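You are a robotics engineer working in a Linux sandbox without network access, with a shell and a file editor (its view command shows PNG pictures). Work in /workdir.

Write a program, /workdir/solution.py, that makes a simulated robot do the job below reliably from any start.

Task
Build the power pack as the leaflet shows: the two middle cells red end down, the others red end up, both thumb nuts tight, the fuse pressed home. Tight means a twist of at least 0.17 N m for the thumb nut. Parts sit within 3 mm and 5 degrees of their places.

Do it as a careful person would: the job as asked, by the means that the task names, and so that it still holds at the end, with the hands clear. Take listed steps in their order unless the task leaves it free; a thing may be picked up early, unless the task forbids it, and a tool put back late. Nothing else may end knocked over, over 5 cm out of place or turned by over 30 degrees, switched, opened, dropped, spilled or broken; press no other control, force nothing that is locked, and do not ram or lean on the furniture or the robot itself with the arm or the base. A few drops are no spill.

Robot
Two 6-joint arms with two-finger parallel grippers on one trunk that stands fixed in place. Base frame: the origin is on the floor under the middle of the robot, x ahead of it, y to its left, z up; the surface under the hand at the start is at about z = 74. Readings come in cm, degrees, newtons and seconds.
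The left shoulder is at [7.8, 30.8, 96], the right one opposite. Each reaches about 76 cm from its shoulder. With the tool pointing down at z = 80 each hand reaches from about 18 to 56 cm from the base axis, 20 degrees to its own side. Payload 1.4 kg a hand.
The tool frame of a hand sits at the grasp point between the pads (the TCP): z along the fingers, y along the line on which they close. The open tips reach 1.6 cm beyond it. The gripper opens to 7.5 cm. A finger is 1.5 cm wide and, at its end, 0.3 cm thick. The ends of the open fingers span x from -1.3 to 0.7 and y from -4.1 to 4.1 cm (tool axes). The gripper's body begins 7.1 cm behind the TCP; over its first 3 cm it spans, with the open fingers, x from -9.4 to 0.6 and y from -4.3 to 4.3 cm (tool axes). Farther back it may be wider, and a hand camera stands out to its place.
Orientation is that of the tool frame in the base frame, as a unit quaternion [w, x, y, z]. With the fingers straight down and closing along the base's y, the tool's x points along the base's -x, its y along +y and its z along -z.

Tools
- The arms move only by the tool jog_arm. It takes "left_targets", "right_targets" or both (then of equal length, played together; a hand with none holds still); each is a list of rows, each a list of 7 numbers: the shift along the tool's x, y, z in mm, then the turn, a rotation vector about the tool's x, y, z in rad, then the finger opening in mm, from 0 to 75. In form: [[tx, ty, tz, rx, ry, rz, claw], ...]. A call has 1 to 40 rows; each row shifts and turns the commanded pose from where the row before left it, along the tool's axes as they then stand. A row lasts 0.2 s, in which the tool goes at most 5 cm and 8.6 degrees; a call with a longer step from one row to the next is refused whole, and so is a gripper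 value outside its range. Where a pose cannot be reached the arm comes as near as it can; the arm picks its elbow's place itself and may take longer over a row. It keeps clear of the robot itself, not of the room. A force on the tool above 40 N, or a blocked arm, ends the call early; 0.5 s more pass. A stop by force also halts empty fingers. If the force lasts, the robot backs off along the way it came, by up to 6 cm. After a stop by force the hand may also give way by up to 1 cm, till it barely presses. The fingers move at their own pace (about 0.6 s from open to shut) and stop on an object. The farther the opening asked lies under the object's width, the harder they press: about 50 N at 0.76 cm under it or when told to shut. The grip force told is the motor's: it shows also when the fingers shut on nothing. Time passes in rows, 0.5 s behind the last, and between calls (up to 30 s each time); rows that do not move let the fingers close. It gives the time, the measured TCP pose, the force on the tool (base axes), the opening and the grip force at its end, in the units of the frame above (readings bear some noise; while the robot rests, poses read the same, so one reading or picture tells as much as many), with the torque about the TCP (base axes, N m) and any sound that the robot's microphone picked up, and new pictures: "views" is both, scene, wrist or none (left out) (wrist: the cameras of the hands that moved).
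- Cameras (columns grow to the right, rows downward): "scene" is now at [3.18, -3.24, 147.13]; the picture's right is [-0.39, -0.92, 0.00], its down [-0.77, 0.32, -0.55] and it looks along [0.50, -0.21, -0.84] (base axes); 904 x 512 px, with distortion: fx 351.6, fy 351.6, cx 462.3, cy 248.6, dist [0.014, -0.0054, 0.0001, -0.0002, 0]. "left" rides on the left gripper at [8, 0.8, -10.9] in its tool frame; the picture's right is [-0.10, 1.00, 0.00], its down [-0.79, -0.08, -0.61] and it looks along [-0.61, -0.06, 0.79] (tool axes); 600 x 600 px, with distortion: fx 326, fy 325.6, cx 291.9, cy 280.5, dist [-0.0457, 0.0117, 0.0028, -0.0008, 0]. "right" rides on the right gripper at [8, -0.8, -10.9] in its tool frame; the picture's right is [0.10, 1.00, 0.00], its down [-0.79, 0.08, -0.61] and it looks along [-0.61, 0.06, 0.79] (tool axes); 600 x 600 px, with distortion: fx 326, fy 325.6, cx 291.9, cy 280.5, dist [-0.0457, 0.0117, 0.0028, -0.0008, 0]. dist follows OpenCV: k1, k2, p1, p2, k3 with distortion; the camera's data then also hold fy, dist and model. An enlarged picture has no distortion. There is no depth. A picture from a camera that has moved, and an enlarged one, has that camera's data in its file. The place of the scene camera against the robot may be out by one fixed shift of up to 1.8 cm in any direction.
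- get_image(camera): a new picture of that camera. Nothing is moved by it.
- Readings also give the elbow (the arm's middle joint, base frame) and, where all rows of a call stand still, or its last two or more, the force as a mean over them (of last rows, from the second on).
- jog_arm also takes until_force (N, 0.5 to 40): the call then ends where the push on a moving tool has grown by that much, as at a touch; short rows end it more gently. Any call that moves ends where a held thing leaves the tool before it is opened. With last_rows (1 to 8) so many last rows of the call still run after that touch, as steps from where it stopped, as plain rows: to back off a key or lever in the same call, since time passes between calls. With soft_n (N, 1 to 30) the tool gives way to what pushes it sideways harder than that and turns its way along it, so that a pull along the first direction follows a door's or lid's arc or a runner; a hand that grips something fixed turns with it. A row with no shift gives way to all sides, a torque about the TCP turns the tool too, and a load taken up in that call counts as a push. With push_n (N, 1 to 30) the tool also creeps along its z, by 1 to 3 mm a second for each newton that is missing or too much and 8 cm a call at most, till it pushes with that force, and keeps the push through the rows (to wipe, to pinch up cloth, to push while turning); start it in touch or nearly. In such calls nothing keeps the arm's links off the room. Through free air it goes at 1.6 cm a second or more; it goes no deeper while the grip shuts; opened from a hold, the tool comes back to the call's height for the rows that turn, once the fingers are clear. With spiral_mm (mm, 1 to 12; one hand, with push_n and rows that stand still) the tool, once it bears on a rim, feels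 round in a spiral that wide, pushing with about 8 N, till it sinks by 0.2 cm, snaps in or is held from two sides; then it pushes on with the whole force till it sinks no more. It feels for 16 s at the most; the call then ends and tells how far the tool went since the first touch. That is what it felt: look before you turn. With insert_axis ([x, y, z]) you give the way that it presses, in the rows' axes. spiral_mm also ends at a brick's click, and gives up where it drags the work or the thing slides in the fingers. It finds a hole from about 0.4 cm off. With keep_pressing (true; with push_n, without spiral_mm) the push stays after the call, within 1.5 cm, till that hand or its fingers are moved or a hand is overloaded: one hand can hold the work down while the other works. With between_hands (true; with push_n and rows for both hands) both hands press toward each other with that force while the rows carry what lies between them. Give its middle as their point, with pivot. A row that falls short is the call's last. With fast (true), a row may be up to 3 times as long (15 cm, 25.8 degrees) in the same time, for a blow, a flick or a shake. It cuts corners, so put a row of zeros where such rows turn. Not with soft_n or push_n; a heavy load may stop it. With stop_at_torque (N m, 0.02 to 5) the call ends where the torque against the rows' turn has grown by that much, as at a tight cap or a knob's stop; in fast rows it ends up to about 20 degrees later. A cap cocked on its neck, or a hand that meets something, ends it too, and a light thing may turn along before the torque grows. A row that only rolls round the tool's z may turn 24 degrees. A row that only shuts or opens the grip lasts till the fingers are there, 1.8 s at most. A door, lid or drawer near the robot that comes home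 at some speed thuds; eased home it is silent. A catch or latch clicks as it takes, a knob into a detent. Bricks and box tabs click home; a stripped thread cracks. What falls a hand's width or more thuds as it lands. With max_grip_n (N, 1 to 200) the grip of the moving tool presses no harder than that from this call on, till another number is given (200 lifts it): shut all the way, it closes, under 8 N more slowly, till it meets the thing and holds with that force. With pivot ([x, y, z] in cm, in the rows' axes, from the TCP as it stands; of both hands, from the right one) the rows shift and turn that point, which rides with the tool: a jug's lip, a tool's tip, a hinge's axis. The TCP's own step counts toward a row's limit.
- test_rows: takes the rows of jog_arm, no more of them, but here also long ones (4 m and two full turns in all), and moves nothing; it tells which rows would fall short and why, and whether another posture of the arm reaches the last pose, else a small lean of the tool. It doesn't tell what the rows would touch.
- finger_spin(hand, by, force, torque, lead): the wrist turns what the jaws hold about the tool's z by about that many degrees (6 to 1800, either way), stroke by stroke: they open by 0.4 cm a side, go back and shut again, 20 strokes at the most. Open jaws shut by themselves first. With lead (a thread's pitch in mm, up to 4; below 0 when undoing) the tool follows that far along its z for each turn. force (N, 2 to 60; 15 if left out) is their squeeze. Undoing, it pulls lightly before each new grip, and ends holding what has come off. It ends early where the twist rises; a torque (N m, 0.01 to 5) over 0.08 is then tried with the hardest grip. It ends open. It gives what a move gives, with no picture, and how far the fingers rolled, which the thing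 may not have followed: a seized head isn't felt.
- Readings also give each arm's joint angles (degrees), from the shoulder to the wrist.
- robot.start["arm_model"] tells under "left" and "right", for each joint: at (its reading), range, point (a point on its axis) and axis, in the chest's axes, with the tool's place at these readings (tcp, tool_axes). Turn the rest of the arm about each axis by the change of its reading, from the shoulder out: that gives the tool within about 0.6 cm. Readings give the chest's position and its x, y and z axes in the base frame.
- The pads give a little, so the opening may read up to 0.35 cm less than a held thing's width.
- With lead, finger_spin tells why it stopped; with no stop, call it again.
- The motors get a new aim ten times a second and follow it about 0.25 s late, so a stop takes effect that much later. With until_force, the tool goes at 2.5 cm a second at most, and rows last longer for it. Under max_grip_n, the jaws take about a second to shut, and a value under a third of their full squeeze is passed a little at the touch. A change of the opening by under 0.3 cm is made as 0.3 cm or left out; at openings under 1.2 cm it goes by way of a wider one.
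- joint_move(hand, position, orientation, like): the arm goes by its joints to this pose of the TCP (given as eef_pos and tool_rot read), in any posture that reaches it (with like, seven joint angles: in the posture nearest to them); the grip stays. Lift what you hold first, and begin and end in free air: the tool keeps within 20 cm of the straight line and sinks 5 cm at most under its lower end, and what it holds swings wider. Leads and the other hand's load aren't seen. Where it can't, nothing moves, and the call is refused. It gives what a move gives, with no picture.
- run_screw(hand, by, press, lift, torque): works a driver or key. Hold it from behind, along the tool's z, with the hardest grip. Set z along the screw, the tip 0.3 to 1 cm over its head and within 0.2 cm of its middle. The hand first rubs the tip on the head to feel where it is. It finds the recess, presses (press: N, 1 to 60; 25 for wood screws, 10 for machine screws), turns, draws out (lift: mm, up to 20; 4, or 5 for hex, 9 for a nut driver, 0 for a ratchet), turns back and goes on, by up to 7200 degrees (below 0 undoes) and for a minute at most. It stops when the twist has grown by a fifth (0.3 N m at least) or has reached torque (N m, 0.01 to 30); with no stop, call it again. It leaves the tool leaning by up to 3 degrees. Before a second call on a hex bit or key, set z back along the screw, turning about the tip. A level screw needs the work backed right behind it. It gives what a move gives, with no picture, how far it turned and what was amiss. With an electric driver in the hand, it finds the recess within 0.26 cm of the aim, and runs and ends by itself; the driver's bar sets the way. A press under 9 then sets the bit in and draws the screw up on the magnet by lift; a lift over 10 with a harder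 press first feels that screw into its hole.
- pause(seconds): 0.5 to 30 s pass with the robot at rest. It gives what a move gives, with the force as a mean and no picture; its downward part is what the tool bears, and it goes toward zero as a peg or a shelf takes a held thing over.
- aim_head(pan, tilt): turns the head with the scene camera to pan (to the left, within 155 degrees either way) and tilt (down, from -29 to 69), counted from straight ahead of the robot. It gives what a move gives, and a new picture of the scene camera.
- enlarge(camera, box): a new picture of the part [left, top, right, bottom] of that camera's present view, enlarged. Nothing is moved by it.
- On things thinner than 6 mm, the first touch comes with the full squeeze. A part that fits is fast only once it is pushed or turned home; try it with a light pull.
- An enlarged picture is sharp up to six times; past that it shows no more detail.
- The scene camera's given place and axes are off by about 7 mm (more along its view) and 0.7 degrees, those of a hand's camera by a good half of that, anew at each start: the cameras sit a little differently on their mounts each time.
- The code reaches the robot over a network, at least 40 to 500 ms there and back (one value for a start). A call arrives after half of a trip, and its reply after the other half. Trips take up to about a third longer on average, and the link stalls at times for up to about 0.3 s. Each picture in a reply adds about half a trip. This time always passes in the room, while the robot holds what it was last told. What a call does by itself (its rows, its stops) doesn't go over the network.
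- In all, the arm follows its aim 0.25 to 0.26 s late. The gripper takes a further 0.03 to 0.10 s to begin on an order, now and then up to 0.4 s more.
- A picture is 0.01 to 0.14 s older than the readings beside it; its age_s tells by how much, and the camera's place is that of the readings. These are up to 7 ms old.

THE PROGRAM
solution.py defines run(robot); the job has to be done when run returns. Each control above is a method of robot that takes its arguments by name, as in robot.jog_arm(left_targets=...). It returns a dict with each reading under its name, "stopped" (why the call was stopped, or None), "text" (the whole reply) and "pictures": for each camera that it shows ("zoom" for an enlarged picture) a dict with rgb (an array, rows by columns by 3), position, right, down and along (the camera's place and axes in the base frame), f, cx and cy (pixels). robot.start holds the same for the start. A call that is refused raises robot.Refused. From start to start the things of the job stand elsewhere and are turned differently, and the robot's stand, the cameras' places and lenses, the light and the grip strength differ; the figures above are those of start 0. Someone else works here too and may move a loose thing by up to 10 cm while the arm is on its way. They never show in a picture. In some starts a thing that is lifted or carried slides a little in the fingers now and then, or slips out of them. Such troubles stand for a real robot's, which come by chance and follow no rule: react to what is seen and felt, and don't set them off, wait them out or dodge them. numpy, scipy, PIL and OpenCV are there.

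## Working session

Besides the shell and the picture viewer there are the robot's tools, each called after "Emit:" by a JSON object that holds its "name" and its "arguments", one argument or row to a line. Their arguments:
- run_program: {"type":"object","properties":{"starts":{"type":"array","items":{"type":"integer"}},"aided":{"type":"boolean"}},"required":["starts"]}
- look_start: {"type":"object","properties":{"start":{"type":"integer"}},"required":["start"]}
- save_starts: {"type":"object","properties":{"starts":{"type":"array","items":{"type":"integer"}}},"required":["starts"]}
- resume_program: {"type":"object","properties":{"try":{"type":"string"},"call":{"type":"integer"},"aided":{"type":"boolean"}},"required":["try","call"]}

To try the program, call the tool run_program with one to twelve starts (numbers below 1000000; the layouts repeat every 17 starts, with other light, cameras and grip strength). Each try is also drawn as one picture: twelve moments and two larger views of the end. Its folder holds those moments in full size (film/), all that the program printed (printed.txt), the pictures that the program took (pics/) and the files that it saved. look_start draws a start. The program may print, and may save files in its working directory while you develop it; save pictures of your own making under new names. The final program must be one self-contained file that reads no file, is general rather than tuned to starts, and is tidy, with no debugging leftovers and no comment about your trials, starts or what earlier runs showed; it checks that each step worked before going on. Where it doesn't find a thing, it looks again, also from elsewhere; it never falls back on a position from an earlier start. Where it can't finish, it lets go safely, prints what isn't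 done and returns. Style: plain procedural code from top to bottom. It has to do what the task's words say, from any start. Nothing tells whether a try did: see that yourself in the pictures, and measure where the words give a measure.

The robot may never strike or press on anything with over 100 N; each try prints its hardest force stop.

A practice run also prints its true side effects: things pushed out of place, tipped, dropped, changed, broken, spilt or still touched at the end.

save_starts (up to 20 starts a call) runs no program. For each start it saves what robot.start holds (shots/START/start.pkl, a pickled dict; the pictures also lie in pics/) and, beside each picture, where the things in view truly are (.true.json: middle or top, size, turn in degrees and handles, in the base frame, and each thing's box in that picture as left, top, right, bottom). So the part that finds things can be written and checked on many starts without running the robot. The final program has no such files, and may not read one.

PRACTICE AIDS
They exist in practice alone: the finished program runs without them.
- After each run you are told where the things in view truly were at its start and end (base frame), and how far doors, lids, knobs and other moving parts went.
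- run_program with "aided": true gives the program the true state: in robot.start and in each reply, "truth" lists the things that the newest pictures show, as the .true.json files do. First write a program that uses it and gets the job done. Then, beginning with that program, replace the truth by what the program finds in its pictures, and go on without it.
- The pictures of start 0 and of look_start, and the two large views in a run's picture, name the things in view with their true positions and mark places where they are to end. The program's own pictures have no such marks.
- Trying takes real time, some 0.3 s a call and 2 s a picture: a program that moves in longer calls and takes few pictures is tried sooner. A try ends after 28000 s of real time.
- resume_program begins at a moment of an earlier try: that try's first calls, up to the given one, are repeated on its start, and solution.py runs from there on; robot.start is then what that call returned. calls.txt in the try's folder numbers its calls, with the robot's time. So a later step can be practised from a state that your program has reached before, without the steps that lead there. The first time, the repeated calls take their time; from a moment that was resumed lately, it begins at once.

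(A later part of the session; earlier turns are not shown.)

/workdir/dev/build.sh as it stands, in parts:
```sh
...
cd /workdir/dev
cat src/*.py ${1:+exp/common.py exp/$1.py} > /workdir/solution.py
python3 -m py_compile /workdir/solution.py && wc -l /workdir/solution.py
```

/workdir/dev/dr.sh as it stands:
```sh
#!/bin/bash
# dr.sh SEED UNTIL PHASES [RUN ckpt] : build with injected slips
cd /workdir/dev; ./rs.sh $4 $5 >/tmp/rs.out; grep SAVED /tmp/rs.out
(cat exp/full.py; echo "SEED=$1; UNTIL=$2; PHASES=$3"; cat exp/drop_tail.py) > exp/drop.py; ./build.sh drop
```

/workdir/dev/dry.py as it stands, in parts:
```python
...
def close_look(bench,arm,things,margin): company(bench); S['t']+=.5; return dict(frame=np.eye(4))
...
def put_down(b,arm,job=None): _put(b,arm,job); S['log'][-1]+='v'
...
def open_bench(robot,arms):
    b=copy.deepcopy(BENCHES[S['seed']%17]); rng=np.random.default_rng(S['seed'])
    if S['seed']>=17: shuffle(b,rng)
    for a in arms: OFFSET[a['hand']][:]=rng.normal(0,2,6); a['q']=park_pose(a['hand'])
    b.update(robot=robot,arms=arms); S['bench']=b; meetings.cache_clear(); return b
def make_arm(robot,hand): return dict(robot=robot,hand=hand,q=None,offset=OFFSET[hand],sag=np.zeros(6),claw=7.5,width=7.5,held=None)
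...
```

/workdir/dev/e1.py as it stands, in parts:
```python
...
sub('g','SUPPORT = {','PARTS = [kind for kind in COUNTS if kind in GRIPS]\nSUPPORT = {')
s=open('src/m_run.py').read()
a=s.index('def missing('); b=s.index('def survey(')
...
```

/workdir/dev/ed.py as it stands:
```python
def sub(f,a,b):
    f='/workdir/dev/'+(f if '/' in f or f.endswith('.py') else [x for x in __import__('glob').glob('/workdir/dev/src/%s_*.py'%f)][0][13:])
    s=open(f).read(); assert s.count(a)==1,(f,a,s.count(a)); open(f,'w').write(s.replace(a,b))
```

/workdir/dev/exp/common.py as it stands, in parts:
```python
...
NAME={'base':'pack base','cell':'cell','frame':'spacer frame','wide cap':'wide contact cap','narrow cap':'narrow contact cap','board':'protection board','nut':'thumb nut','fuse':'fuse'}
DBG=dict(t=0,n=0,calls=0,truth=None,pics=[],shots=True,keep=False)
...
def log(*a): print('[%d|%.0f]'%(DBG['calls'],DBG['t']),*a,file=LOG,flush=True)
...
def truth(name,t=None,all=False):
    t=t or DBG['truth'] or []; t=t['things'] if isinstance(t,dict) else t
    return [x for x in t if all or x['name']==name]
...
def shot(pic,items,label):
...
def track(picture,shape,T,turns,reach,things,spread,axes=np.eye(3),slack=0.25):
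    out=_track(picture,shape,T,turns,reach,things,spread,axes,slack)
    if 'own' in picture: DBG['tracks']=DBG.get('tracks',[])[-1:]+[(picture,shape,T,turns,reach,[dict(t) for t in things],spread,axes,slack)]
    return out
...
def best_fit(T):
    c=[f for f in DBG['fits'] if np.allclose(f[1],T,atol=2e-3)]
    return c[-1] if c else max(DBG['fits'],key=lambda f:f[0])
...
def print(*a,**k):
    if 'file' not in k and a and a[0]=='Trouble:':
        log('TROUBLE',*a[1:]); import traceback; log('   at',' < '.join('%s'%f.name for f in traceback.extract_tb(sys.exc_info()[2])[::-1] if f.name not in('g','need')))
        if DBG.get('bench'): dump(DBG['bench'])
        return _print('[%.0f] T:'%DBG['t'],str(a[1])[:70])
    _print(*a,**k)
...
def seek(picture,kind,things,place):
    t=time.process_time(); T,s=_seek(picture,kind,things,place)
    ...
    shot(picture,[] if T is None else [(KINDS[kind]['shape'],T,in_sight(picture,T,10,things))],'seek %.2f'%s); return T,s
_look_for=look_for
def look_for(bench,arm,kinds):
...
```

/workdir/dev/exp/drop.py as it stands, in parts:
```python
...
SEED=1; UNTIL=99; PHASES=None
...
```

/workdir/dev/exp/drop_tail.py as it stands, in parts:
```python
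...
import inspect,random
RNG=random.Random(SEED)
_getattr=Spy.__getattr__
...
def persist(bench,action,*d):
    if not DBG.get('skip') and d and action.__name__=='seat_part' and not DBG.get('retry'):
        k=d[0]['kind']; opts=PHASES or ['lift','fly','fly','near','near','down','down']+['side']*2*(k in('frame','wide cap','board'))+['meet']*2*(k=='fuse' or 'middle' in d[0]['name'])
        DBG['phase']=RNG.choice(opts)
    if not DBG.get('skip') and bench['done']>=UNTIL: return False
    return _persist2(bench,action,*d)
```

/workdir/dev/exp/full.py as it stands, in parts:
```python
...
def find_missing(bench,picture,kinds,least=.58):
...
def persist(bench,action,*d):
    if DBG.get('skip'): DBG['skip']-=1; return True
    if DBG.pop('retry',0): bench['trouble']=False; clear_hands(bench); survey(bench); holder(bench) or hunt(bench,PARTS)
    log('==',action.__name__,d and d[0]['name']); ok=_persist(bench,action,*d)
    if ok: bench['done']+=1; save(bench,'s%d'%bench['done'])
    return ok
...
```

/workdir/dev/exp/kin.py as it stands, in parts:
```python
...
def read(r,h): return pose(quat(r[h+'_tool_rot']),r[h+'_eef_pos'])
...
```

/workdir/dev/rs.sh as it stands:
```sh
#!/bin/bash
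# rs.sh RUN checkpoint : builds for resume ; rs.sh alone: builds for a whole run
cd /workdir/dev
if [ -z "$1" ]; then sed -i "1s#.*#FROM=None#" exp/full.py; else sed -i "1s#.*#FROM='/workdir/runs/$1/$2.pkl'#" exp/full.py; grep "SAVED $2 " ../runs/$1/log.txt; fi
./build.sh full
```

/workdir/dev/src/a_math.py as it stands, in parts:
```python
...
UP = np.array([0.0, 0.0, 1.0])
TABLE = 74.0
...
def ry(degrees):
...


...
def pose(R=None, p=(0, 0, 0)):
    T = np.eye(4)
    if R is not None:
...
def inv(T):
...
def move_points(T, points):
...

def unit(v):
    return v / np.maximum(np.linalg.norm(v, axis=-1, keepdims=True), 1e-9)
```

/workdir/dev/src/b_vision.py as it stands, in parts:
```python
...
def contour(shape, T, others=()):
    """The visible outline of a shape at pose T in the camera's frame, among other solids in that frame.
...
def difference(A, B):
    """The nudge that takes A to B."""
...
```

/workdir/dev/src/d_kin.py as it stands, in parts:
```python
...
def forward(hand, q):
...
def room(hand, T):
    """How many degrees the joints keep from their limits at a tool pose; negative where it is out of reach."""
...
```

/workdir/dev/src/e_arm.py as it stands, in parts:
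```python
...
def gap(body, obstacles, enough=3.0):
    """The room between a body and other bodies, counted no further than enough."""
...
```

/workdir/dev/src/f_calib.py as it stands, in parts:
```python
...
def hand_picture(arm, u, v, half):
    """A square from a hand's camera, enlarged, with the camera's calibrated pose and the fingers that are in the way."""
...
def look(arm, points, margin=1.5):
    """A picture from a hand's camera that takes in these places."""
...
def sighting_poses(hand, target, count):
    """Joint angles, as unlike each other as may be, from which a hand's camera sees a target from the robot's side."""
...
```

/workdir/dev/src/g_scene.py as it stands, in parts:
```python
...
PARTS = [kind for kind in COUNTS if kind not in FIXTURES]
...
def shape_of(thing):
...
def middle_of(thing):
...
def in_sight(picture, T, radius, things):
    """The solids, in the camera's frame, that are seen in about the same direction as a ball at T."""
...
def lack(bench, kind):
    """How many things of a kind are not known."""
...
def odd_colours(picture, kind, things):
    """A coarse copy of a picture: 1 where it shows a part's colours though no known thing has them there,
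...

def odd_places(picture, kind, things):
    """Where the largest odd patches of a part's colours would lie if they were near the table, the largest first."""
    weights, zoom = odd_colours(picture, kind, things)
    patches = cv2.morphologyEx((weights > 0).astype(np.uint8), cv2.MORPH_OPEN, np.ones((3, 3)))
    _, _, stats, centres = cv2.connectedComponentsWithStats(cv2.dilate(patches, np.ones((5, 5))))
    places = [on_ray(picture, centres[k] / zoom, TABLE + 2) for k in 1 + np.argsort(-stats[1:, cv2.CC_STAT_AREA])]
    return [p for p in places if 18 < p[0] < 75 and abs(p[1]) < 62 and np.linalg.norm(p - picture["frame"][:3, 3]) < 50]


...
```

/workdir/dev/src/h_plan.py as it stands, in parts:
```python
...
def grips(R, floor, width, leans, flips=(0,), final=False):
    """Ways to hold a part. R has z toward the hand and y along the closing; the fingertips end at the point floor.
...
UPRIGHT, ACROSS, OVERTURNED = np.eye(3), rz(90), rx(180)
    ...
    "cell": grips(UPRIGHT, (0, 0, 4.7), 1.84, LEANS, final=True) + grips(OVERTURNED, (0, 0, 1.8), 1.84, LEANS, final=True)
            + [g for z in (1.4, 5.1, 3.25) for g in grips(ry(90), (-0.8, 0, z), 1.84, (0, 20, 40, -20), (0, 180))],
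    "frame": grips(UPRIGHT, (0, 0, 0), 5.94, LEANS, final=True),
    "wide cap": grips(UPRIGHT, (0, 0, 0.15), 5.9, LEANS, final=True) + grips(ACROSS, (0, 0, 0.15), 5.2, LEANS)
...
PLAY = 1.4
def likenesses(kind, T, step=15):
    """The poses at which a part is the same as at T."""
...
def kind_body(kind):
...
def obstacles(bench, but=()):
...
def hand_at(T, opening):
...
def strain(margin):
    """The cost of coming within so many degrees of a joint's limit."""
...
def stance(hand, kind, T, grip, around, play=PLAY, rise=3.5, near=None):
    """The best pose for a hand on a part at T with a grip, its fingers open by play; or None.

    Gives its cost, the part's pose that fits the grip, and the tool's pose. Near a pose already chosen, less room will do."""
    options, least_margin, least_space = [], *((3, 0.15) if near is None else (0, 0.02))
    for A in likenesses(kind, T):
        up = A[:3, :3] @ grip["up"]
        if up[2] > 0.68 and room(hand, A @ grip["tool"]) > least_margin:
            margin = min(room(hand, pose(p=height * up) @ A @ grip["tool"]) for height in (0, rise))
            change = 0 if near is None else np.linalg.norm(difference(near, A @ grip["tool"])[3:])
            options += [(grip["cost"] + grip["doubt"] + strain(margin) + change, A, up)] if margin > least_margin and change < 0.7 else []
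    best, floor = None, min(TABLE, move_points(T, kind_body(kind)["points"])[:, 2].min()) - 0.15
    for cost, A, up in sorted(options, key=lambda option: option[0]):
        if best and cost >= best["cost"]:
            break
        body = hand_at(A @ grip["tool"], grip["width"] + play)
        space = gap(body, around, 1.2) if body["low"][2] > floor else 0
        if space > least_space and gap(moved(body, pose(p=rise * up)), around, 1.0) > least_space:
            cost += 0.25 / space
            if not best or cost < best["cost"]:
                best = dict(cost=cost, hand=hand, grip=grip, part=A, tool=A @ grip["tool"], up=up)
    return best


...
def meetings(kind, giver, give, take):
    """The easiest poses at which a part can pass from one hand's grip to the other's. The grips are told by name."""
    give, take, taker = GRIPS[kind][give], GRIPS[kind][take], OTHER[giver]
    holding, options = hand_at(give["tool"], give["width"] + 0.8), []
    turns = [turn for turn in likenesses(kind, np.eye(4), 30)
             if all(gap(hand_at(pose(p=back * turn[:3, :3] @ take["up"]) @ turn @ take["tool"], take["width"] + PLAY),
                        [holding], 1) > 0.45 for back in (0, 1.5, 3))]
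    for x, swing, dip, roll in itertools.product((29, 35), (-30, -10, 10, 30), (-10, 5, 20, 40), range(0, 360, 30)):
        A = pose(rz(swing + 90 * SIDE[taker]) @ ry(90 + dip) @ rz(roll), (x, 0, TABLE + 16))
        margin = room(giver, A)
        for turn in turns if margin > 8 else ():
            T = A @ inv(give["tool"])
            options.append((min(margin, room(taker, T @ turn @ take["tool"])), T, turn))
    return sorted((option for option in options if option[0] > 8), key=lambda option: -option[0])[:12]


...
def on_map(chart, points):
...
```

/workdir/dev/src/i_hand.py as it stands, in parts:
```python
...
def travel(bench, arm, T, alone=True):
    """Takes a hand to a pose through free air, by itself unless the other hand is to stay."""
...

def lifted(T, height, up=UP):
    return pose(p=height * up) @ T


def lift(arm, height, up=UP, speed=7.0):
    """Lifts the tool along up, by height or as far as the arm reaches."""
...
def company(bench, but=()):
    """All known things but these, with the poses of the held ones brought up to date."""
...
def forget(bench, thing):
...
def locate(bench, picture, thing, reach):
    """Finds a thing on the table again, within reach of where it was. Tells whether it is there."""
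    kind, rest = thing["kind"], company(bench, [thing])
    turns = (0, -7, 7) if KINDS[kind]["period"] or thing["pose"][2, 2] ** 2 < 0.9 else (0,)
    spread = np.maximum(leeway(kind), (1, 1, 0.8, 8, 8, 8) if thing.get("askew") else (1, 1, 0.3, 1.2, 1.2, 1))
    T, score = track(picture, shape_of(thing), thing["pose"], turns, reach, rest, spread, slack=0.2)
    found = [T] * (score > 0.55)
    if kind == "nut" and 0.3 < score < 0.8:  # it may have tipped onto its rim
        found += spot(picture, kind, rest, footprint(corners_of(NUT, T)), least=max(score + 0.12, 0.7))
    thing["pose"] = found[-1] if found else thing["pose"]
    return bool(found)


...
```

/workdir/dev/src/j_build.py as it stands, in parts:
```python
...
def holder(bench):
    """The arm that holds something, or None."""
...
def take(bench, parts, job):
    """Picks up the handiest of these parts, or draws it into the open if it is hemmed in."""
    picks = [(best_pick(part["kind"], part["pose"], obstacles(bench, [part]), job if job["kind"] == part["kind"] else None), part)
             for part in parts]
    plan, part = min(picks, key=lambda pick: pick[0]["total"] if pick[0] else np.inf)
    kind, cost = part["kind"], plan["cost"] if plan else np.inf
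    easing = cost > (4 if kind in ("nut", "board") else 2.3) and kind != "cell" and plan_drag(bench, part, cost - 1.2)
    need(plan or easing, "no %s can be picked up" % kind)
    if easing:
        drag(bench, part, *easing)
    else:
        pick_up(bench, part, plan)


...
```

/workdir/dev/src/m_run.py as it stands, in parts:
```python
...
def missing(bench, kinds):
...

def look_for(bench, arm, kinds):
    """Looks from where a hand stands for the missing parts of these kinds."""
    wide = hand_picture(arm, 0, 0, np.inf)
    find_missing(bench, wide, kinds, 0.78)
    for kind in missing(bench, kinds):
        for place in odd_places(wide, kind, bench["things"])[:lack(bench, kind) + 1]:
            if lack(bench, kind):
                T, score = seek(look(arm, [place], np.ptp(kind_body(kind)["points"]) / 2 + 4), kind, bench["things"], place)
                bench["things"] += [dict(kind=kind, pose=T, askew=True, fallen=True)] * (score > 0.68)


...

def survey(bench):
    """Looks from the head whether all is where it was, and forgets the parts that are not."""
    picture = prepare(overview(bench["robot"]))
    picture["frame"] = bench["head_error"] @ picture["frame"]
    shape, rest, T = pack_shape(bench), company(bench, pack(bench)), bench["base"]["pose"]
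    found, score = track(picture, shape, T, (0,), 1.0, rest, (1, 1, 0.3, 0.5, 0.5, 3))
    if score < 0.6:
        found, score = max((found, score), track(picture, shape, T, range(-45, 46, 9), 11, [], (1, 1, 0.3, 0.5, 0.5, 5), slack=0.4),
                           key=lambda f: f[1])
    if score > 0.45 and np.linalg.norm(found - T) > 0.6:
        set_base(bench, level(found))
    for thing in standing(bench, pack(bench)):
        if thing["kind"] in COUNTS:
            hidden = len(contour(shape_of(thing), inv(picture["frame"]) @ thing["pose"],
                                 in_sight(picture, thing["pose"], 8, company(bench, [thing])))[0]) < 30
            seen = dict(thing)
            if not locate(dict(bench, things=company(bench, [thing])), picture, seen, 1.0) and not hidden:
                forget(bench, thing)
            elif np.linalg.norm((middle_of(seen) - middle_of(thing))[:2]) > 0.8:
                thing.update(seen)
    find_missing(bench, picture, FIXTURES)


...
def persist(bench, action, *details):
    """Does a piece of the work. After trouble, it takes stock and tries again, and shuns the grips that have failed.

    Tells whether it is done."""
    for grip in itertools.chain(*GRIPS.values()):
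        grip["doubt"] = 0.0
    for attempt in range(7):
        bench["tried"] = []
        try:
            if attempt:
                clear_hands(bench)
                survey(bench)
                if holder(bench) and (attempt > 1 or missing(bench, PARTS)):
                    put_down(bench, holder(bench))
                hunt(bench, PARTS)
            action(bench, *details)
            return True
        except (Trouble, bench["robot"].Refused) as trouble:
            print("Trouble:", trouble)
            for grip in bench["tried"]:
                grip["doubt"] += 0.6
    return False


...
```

View /workdir/dev/a.png

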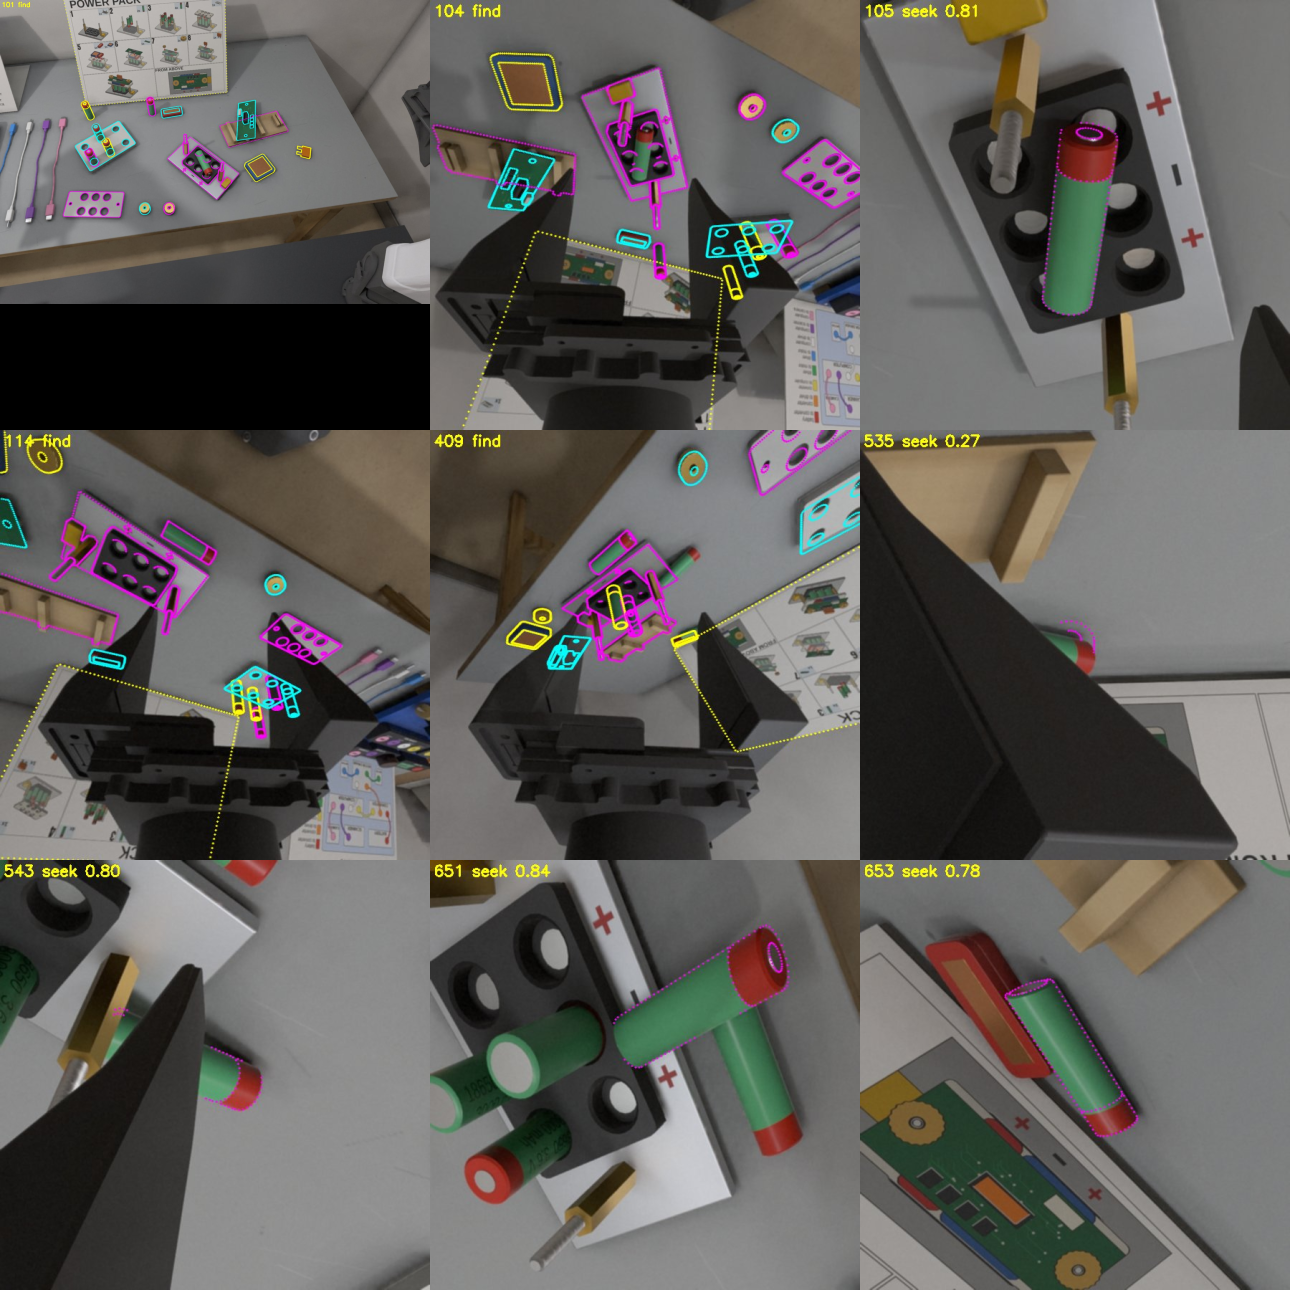

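```bash
cd /workdir/dev; cat > e2.py <<'E'
from ed import sub
sub('g','''def odd_places(picture, kind, things):
    """Where the largest odd patches of a part's colours would lie if they were near the table, the largest first."""
    weights, zoom = odd_colours(picture, kind, things)
''','''def odd_places(picture, kind, things, table):
    """Where the odd patches of a part's colours would lie if they were low over the table, the largest first."""
    weights, zoom = odd_colours(picture, kind, things)
''')
sub('g','''    return [p for p in places if 18 < p[0] < 75 and abs(p[1]) < 62 and np.linalg.norm(p - picture["frame"][:3, 3]) < 50]
''','''    return [p for p in places if on_map(table, p) and np.linalg.norm(p - picture["frame"][:3, 3]) < 50]
''')
sub('i','(1, 1, 0.8, 8, 8, 8) if thing.get("askew")','(1, 1, 0.2, 5, 5, 8) if thing.get("askew")')
s=open('src/m_run.py').read()
a=s.index('def look_for('); b=s.index('def survey(')
s=s[:a]+'''def lookouts(bench, place, count):
    """Arms and poses of their hands, well clear of everything, from which a place is seen."""
    arm = bench["arms"][int(place[1] > 0)]
    poses = [forward(arm["hand"], q) for q in sighting_poses(arm["hand"], place, count)]
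    return [(arm, T) for T in poses if gap(hand_at(T, 7.5), obstacles(bench)) > 2.5]


def go_and_stand(bench, arm, T):
    arm["claw"] = 7.5
    travel(bench, arm, T)


def size_up(bench, part, eye):
    """Looks from another side at a part that was seen from eye alone, to tell how high it lies and that it lies still."""
    place, rest = middle_of(part), company(bench, [part])
    ray = unit(place - eye)

    def merit(lookout):
        camera = lookout[1] @ lookout[0]["mount"]
        outline = contour(shape_of(part), inv(camera) @ part["pose"], in_sight(dict(frame=camera), part["pose"], 8, rest))[0]
        return len(outline) * min(np.linalg.norm(np.cross(ray, unit(place - camera[:3, 3]))), 0.5)

    views = lookouts(bench, place, 8)
    if views:
        arm, T = max(views, key=merit)
        go_and_stand(bench, arm, T)
        across = unit(np.cross(UP, ray))
        part["pose"], score = track(close_look(bench, arm, [part], 3.0), shape_of(part), part["pose"], (0,), 2.0, rest,
                                    (1.5, 0.1, 0.1, 5, 5, 5), np.c_[ray, across, np.cross(ray, across)], 0.2)
        if score < 0.55:
            forget(bench, part)


def look_for(bench, arm, kinds):
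    """Looks from where a hand stands for the missing parts of these kinds."""
    wide, known = hand_picture(arm, 0, 0, np.inf), len(bench["things"])
    find_missing(bench, wide, kinds, 0.78)
    for kind in missing(bench, kinds):
        for place in odd_places(wide, kind, bench["things"], bench["table"])[:lack(bench, kind) + 1]:
            if lack(bench, kind):
                T, score = seek(look(arm, [place], np.ptp(kind_body(kind)["points"]) / 2 + 4), kind, bench["things"], place)
                bench["things"] += [dict(kind=kind, pose=T)] * (score > 0.65)
    for part in bench["things"][known:]:
        part.update(askew=True, fallen=True)
        size_up(bench, part, wide["frame"][:3, 3])


def hunt(bench, kinds):
    """Looks with the hands' cameras for the missing parts of these kinds: where they were last seen, then all over the table."""
    places = [bench["last_seen"][kind][:2] for kind in kinds if kind in bench["last_seen"]] + [bench["base"]["pose"][:2, 3]]
    for x, y in places + [(30, -3), (30, 3), (50, -8), (50, 8), (34, -30), (34, 28), (55, -35), (55, 25)]:
        for arm, T in lookouts(bench, np.array([x, y, TABLE]), 2) if missing(bench, kinds) else ():
            if missing(bench, kinds):
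                go_and_stand(bench, arm, T)
                look_for(bench, arm, kinds)
    bench["last_seen"].clear()


'''+s[b:]
open('src/m_run.py','w').write(s)
sub('m','''                if holder(bench) and (attempt > 1 or missing(bench, PARTS)):
                    put_down(bench, holder(bench))
                hunt(bench, PARTS)
''','''                lost = [kind for kind in PARTS if kind in bench["last_seen"]]
                if holder(bench) and (attempt > 1 or lost):
                    put_down(bench, holder(bench))
                hunt(bench, lost)
''')
sub('j','''    plan, part = min(picks, key=lambda pick: pick[0]["total"] if pick[0] else np.inf)
''','''    plan, part = min(picks, key=lambda pick: pick[0]["total"] - 20 * pick[1].get("fallen", 0) if pick[0] else np.inf)
''')
sub('j','''"""Picks up the handiest of these parts, or draws it into the open if it is hemmed in."""''','''"""Picks up the handiest of these parts, a fallen one first, or draws it into the open if it is hemmed in."""''')
sub('h','''1.84, (0, 20, 40, -20), (0, 180))],''','''1.84, (0, 20, 40, -20), (0, 180))]
            + grips(ry(90) @ ACROSS, (-0.5, 0, 3.25), 6.5, (10, 25, 40), (0, 180)),''')
sub('h','itertools.product((29, 35), (-30,','itertools.product((34, 39), (-30,')
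s=open('src/h_plan.py').read()
a=s.index('    Gives its cost, the part'); b=s.index('    for cost, A, up in sorted(options')
print(s[a:b])
s=s[:a]+'''    Gives its cost, the part's pose that fits the grip, and the tool's pose. Near a pose already chosen, less room will do.
    A part that lies on top of something may be taken less deep."""
    options, least_margin, least_space = [], *((3, 0.15) if near is None else (0, 0.02))
    bottom = move_points(T, kind_body(kind)["points"])[:, 2].min()
    for A, shy in itertools.product(likenesses(kind, T), (0, 0.35)[:1 + (bottom > TABLE + 0.5 and play == PLAY)]):
        up = A[:3, :3] @ grip["up"]
        A = lifted(A, shy, up)
        if up[2] > 0.68 and room(hand, A @ grip["tool"]) > least_margin:
            margin = min(room(hand, lifted(A @ grip["tool"], height, up)) for height in (0, rise))
            change = 0 if near is None else np.linalg.norm(difference(near, A @ grip["tool"])[3:])
            cost = grip["cost"] + grip["doubt"] + strain(margin) + change + 3 * shy
            options += [(cost, A, up)] if margin > least_margin and change < 0.7 else []
    best, floor = None, min(TABLE, bottom) - 0.15
'''+s[b:]
open('src/h_plan.py','w').write(s)
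sub('i','''def lifted(T, height, up=UP):
    return pose(p=height * up) @ T


''','')
sub('a','''def unit(v):''','''def lifted(T, height, up=UP):
    return pose(p=height * up) @ T


def unit(v):''')
sub('exp/common.py','_look_for=look_for','''_size_up=size_up
def size_up(bench,part,eye):
    DBG['fits']=[]; a=middle_of(part); _size_up(bench,part,eye); m=middle_of(part)
    log('  SIZE',part['kind'],a.round(1),'->',m.round(2),'up',part['pose'][:3,2],[round(f[0],2) for f in DBG['fits']],'TRUE',[np.round(x['centre'],2).tolist() for x in truth(NAME[part['kind']]) if np.linalg.norm(np.array(x['centre'])-m)<4])
    if DBG.get('tracks') and DBG['fits']: s,T,shape,others=best_fit(part['pose']); shot(DBG['tracks'][-1][0],[(shape,T,others)],'size %.2f'%s)
_look_for=look_for''')
sub('exp/full.py','holder(bench) or hunt(bench,PARTS)','holder(bench) or hunt(bench,missing(bench,PARTS))')
sub('dry.py',"b.update(robot=robot,arms=arms)","b.update(robot=robot,arms=arms,last_seen={})")
E
python3 e2.py; ./build.sh; export OMP_NUM_THREADS=1; tail -5 dry.py; time python3 dry.py 0-7 -v
```

```text
    Gives its cost, the part's pose that fits the grip, and the tool's pose. Near a pose already chosen, less room will do."""
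    options, least_margin, least_space = [], *((3, 0.15) if near is None else (0, 0.02))
    for A in likenesses(kind, T):
        up = A[:3, :3] @ grip["up"]
        if up[2] > 0.68 and room(hand, A @ grip["tool"]) > least_margin:
            margin = min(room(hand, pose(p=height * up) @ A @ grip["tool"]) for height in (0, rise))
            change = 0 if near is None else np.linalg.norm(difference(near, A @ grip["tool"])[3:])
            options += [(grip["cost"] + grip["doubt"] + strain(margin) + change, A, up)] if margin > least_margin and change < 0.7 else []
    best, floor = None, min(TABLE, move_points(T, kind_body(kind)["points"])[:, 2].min()) - 0.15

2420 /workdir/solution.py
os.makedirs('/tmp/dry',exist_ok=True)
if __name__=='__main__':
    for arg in sys.argv[1].split(','):
        a=[int(x) for x in arg.split('-')]
        for seed in range(a[0],a[-1]+1): one(seed)
0 The pack is built. cpu 14 (route 2) sim 964 room 18  Rnu0v Rba10 [38,-6,-88 a0.5] Lce-10 Rce20. Lce-10 Rce20. Lce10. Lce10. Lce20. Rce40v Rce10. Lfr10. Rwi10. Rna20v Rna10. Rbo0. Rnu10. (224) Rnu0. (224) Rfu10 Lfu10.
1 The pack is built. cpu 12 (route 2) sim 995 room 16  Rwi0v Rba10 [41,-16,-26 a0.0] Lce0 Rce-10. Lce0 Rce-10. Rce10. Rce20. Rce30. Lce30v Rce10. Rfr10. Rwi10. Rna10. Rbo30v Rbo0. Rnu0. (228) Rnu0. (228) Rfu0v Lfu0 Rfu10.
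2 The pack is built. cpu 15 (route 2) sim 903 room 11  Lnu0v Lba10 [34,-0,161 a0.6] Rce-10 Lce20. Lce-10 Rce10. Lce0. Lce10. Lce10. Lce10. Lfr0. Rwi10. Rna10. Rbo10. Lnu10. (224) Rnu0. (228) Lfu10 Rfu10.
3 The pack is built. cpu 13 (route 2) sim 875 room 10  Lba10 [36,-3,-30 a0.4] Rce-10 Lce20. Lce-10 Rce10. Lce10. Lce10. Lce10. Lce10. Lfr10. Rwi0. Rna10. Rbo0. Lnu0. (224) Rnu0. (224) Rfu0 Lfu10.
4 The pack is built. cpu 23 (route 2) sim 921 room 17  Rnu0v Rnu0v Lba10 [39,-3,114 a2.6] Lce10 Rce-10. Lce-10 Rce20. Lce10. Lce20. Lce10. Lce20. Lfr10. Rwi10. Rna10. Rbo10. Rnu0. (224) Rnu0. (224) Rfu0 Lfu10.
5 The pack is built. cpu 28 (route 2) sim 973 room 9  Rce0v Rnu0v Rbo20v Rba30 [38,2,-96 a1.3] Rce-10 Lce20. Lce0 Rce-10. Lce10. Lce0. Lce20. Lce30. Lfr0. Rwi10. Rna10. Rbo10. Rnu10. (228) Rnu0. (224) Rfu-10 Lfu10.
6 The pack is built. cpu 24 (route 2) sim 1000 room 13  Rce0v Rnu0v Rnu0v Rba10 [38,-5,-91 a1.0] Rce-10 Lce20. Lce-10 Rce20. Lce10. Lce0. Lce20. Rce30. Lfr10. Rwi30v Lwi10. Rna10. Rbo10. Rnu10. (224) Rnu0. (228) Rfu0 Lfu10.
7 The pack is built. cpu 20 (route 2) sim 938 room 7  Rnu0v Rnu10v Lce0v Lba10 [36,-3,-82 a0.7] Lce-10 Rce20. Lce-10 Rce20. Lce10. Lce10. Lce20. Lce30. Lfr10. Rwi10. Rna0. Rbo20. Rnu10. (224) Rnu0. (224) Rfu0 Lfu10.
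real	2m29.970s
user	2m29.816s
sys	0m0.060s
```

```bash
cd /workdir/dev; python3 - <<'E'
from ed import sub
sub('exp/drop_tail.py','''        DBG['phase']=RNG.choice(opts)
''','''        if PHASES=='low': opts=['lift','down','down']+['side']*(k in('frame','wide cap','board'))+['trim']*(k!='cell')
        DBG['phase']=RNG.choice(opts) if k!='cell' or RNG.random()<.7 else None; DBG['troubles']=0
''')
sub('exp/drop_tail.py','RNG=random.Random(SEED)','''RNG=random.Random(SEED+int(time.time()*1e3))
_clear=clear_hands
def clear_hands(bench):
    DBG['troubles']=DBG.get('troubles',0)+1
    if DBG['troubles']>4: raise RuntimeError('given up')
    _clear(bench)''')
E
./dr.sh 1 99 "'low'"
```

```text
2644 /workdir/solution.py
```

Emit:
{"name": "run_program", "arguments": {
  "starts": [13,16],
  "aided": true
}}

```text
start 13: the program ran to its end; ended at 2028 s after 934 calls; force stops 0; side effects: none; picture: runs/046_start13/film.png
truly, at the start (base frame, cm): pack base middle [49.9, -5.7, 78.9], turned -135.0 degrees; cell middle [57.5, 10.1, 77.2], turned -85.0 degrees; cell middle [49.3, 12.3, 77.6], turned -94.0 degrees; cell middle [49.0, 7.7, 77.6], turned -94.0 degrees; cell middle [44.3, 17.3, 77.6], turned -94.0 degrees; cell middle [43.9, 12.7, 77.6], turned -94.0 degrees; cell middle [29.2, -7.6, 77.2], turned 85.0 degrees; spacer frame middle [31.3, 9.0, 74.4], turned -100.0 degrees; wide contact cap middle [31.2, -38.9, 74.6], turned -83.0 degrees; protection board middle [35.8, -23.8, 75.4], turned -116.0 degrees; thumb nut middle [35.5, -2.7, 74.7], turned -9.0 degrees; thumb nut middle [37.7, -11.8, 74.7], turned 175.0 degrees; fuse middle [54.1, -18.3, 74.4], turned 7.0 degrees; blue plug middle [33.1, 36.5, 74.6], turned -90.0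 degrees; white plug middle [32.9, 32.0, 74.6], turned -90.0 degrees; purple plug middle [33.2, 27.5, 74.5], turned -90.0 degrees
truly, at the end (base frame, cm): pack base middle [38.6, -10.3, 78.9], turned -132.0 degrees; cell middle [38.0, -13.5, 78.5], turned 53.0 degrees; cell middle [35.6, -11.2, 78.5], turned 143.0 degrees; cell middle [39.2, -7.2, 78.5], turned -93.0 degrees; cell middle [37.3, -9.2, 78.5], turned -75.0 degrees; cell middle [40.0, -11.5, 78.5], turned -166.0 degrees; cell middle [41.7, -9.5, 78.5], turned 171.0 degrees; spacer frame middle [38.6, -10.4, 80.6], turned -132.0 degrees; wide contact cap middle [33.0, -43.2, 74.6], turned -180.0 degrees; narrow contact cap middle [63.3, -36.0, 74.6], turned 62.0 degrees; protection board middle [34.5, -30.4, 75.4], turned -179.0 degrees; thumb nut middle [35.5, -2.7, 74.7], turned -8.0 degrees; thumb nut middle [30.4, -1.4, 74.7], turned 125.0 degrees; fuse middle [54.1, -18.3, 74.4], turned 7.0 degrees; board rest middle [47.2, -27.3, 75.0], turned -90.0 degrees; blue plug middle [33.1, 36.5, 74.6], turned -90.0 degrees
[177] INJECT lift cell row 3 of 8 [43.5 12.4 83.4]
[179] T: something has slipped out of the left hand
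[364] INJECT down cell row 1 of 10 [43.  -9.7 86. ]
[365] T: something has slipped out of the right hand
[422] INJECT lift cell row 1 of 8 [48.6  7.9 83.6]
[423] T: something has slipped out of the left hand
[526] INJECT down cell row 1 of 9 [ 38.3 -15.   84.7]
[527] T: something has slipped out of the left hand
[726] INJECT down frame row 4 of 11 [ 39.4 -10.5  86. ]
[727] T: something has slipped out of the right hand
[1188] INJECT down wide cap row 4 of 12 [40.7 -9.5 84. ]
[1190] T: something has slipped out of the right hand
[1454] T: the wide cap is not seen between the fingers
[1707] T: the wide cap does not go into its place
[2010] T: the wide cap does not go into its place
[2028] T: something has slipped out of the right hand
sist2(bench,action,*d)
  File "solution.py", line 2593, in persist
    log('==',action.__name__,d and d[0]['name']); ok=_persist(bench,action,*d)
                                                     ~~~~~~~~^^^^^^^^^^^^^^^^^
  File "solution.py", line 2376, in persist
    clear_hands(bench)
    ~~~~~~~~~~~^^^^^^^
  File "solution.py", line 2613, in clear_hands
    if DBG['troubles']>4: raise RuntimeError('given up')
                          ^^^^^^^^^^^^^^^^^^^^^^^^^^^^^^
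RuntimeError: given up

start 16: the program ran to its end; ended at 1189 s after 542 calls; force stops 0; side effects: none; picture: runs/046_start16/film.png
truly, at the start (base frame, cm): pack base middle [51.8, -2.5, 78.9], turned -134.0 degrees; cell middle [55.4, 15.1, 77.2], turned -79.0 degrees; cell middle [49.0, 17.8, 77.6], turned -92.0 degrees; cell middle [48.9, 13.2, 77.6], turned -92.0 degrees; cell middle [43.7, 22.6, 77.6], turned -92.0 degrees; cell middle [43.6, 18.0, 77.6], turned -92.0 degrees; cell middle [31.2, -0.1, 77.2], turned 94.0 degrees; spacer frame middle [30.9, 10.5, 74.4], turned -93.0 degrees; wide contact cap middle [48.8, -38.0, 74.6], turned 151.0 degrees; narrow contact cap middle [33.1, -37.5, 74.6], turned 166.0 degrees; protection board middle [55.8, -21.9, 75.4], turned -85.0 degrees; thumb nut middle [40.0, -23.3, 74.7], turned -134.0 degrees; thumb nut middle [38.4, 5.2, 74.7], turned -71.0 degrees; fuse middle [30.7, -29.3, 74.4], turned 133.0 degrees; blue plug middle [33.1, 41.5, 74.6], turned -90.0 degrees; white plug middle [32.9, 37.0, 74.6], turned -90.0 degrees
truly, at the end (base frame, cm): pack base middle [37.7, -6.7, 78.9], turned -159.0 degrees; cell middle [34.5, -6.1, 78.5], turned 31.0 degrees; cell middle [39.6, -4.2, 78.5], turned -17.0 degrees; cell middle [35.7, -9.3, 78.5], turned -119.0 degrees; cell middle [40.8, -7.3, 78.5], turned 48.0 degrees; cell middle [37.1, -5.1, 78.5], turned 101.0 degrees; cell middle [38.3, -8.3, 78.5], turned 133.0 degrees; spacer frame middle [37.6, -6.7, 80.6], turned -160.0 degrees; wide contact cap middle [38.9, -6.3, 81.7], turned -160.0 degrees; narrow contact cap middle [33.1, -37.5, 74.6], turned 166.0 degrees; protection board middle [55.8, -21.9, 75.4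], turned -85.0 degrees; thumb nut middle [40.0, -23.3, 74.7], turned -134.0 degrees; thumb nut middle [38.4, 5.2, 74.7], turned -71.0 degrees; fuse middle [30.7, -29.3, 74.4], turned 133.0 degrees; blue plug middle [33.1, 41.5, 74.6], turned -90.0 degrees; white plug middle [32.9, 37.0, 74.6], turned -90.0 degrees
[128] INJECT lift cell row 3 of 8 [31.6  0.8 82.8]
[129] T: something has slipped out of the left hand
[294] INJECT down cell row 1 of 9 [36.9 -4.5 84.7]
[296] T: something has slipped out of the right hand
[416] INJECT lift cell row 3 of 8 [55.3 15.4 82.5]
[418] T: something has slipped out of the left hand
[563] INJECT down cell row 5 of 10 [40.1 -2.9 83.3]
[565] T: something has slipped out of the left hand
[656] INJECT lift cell row 2 of 8 [49.1 13.5 83.1]
[658] T: something has slipped out of the left hand
[838] INJECT trim frame row 7 of 11 [37.7 -5.5 86.3]
[840] T: something has slipped out of the right hand
[1045] INJECT down wide cap row 3 of 12 [38.7 -4.8 84.4]
[1047] T: something has slipped out of the right hand
[1116] T: the fingers did not shut on the wide cap
[1167] T: no wide cap can be picked up
[1180] T: no wide cap can be picked up
[1188] T: no wide cap can be picked up
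sist2(bench,action,*d)
  File "solution.py", line 2593, in persist
    log('==',action.__name__,d and d[0]['name']); ok=_persist(bench,action,*d)
                                                     ~~~~~~~~^^^^^^^^^^^^^^^^^
  File "solution.py", line 2376, in persist
    clear_hands(bench)
    ~~~~~~~~~~~^^^^^^^
  File "solution.py", line 2613, in clear_hands
    if DBG['troubles']>4: raise RuntimeError('given up')
                          ^^^^^^^^^^^^^^^^^^^^^^^^^^^^^^
RuntimeError: given up
```

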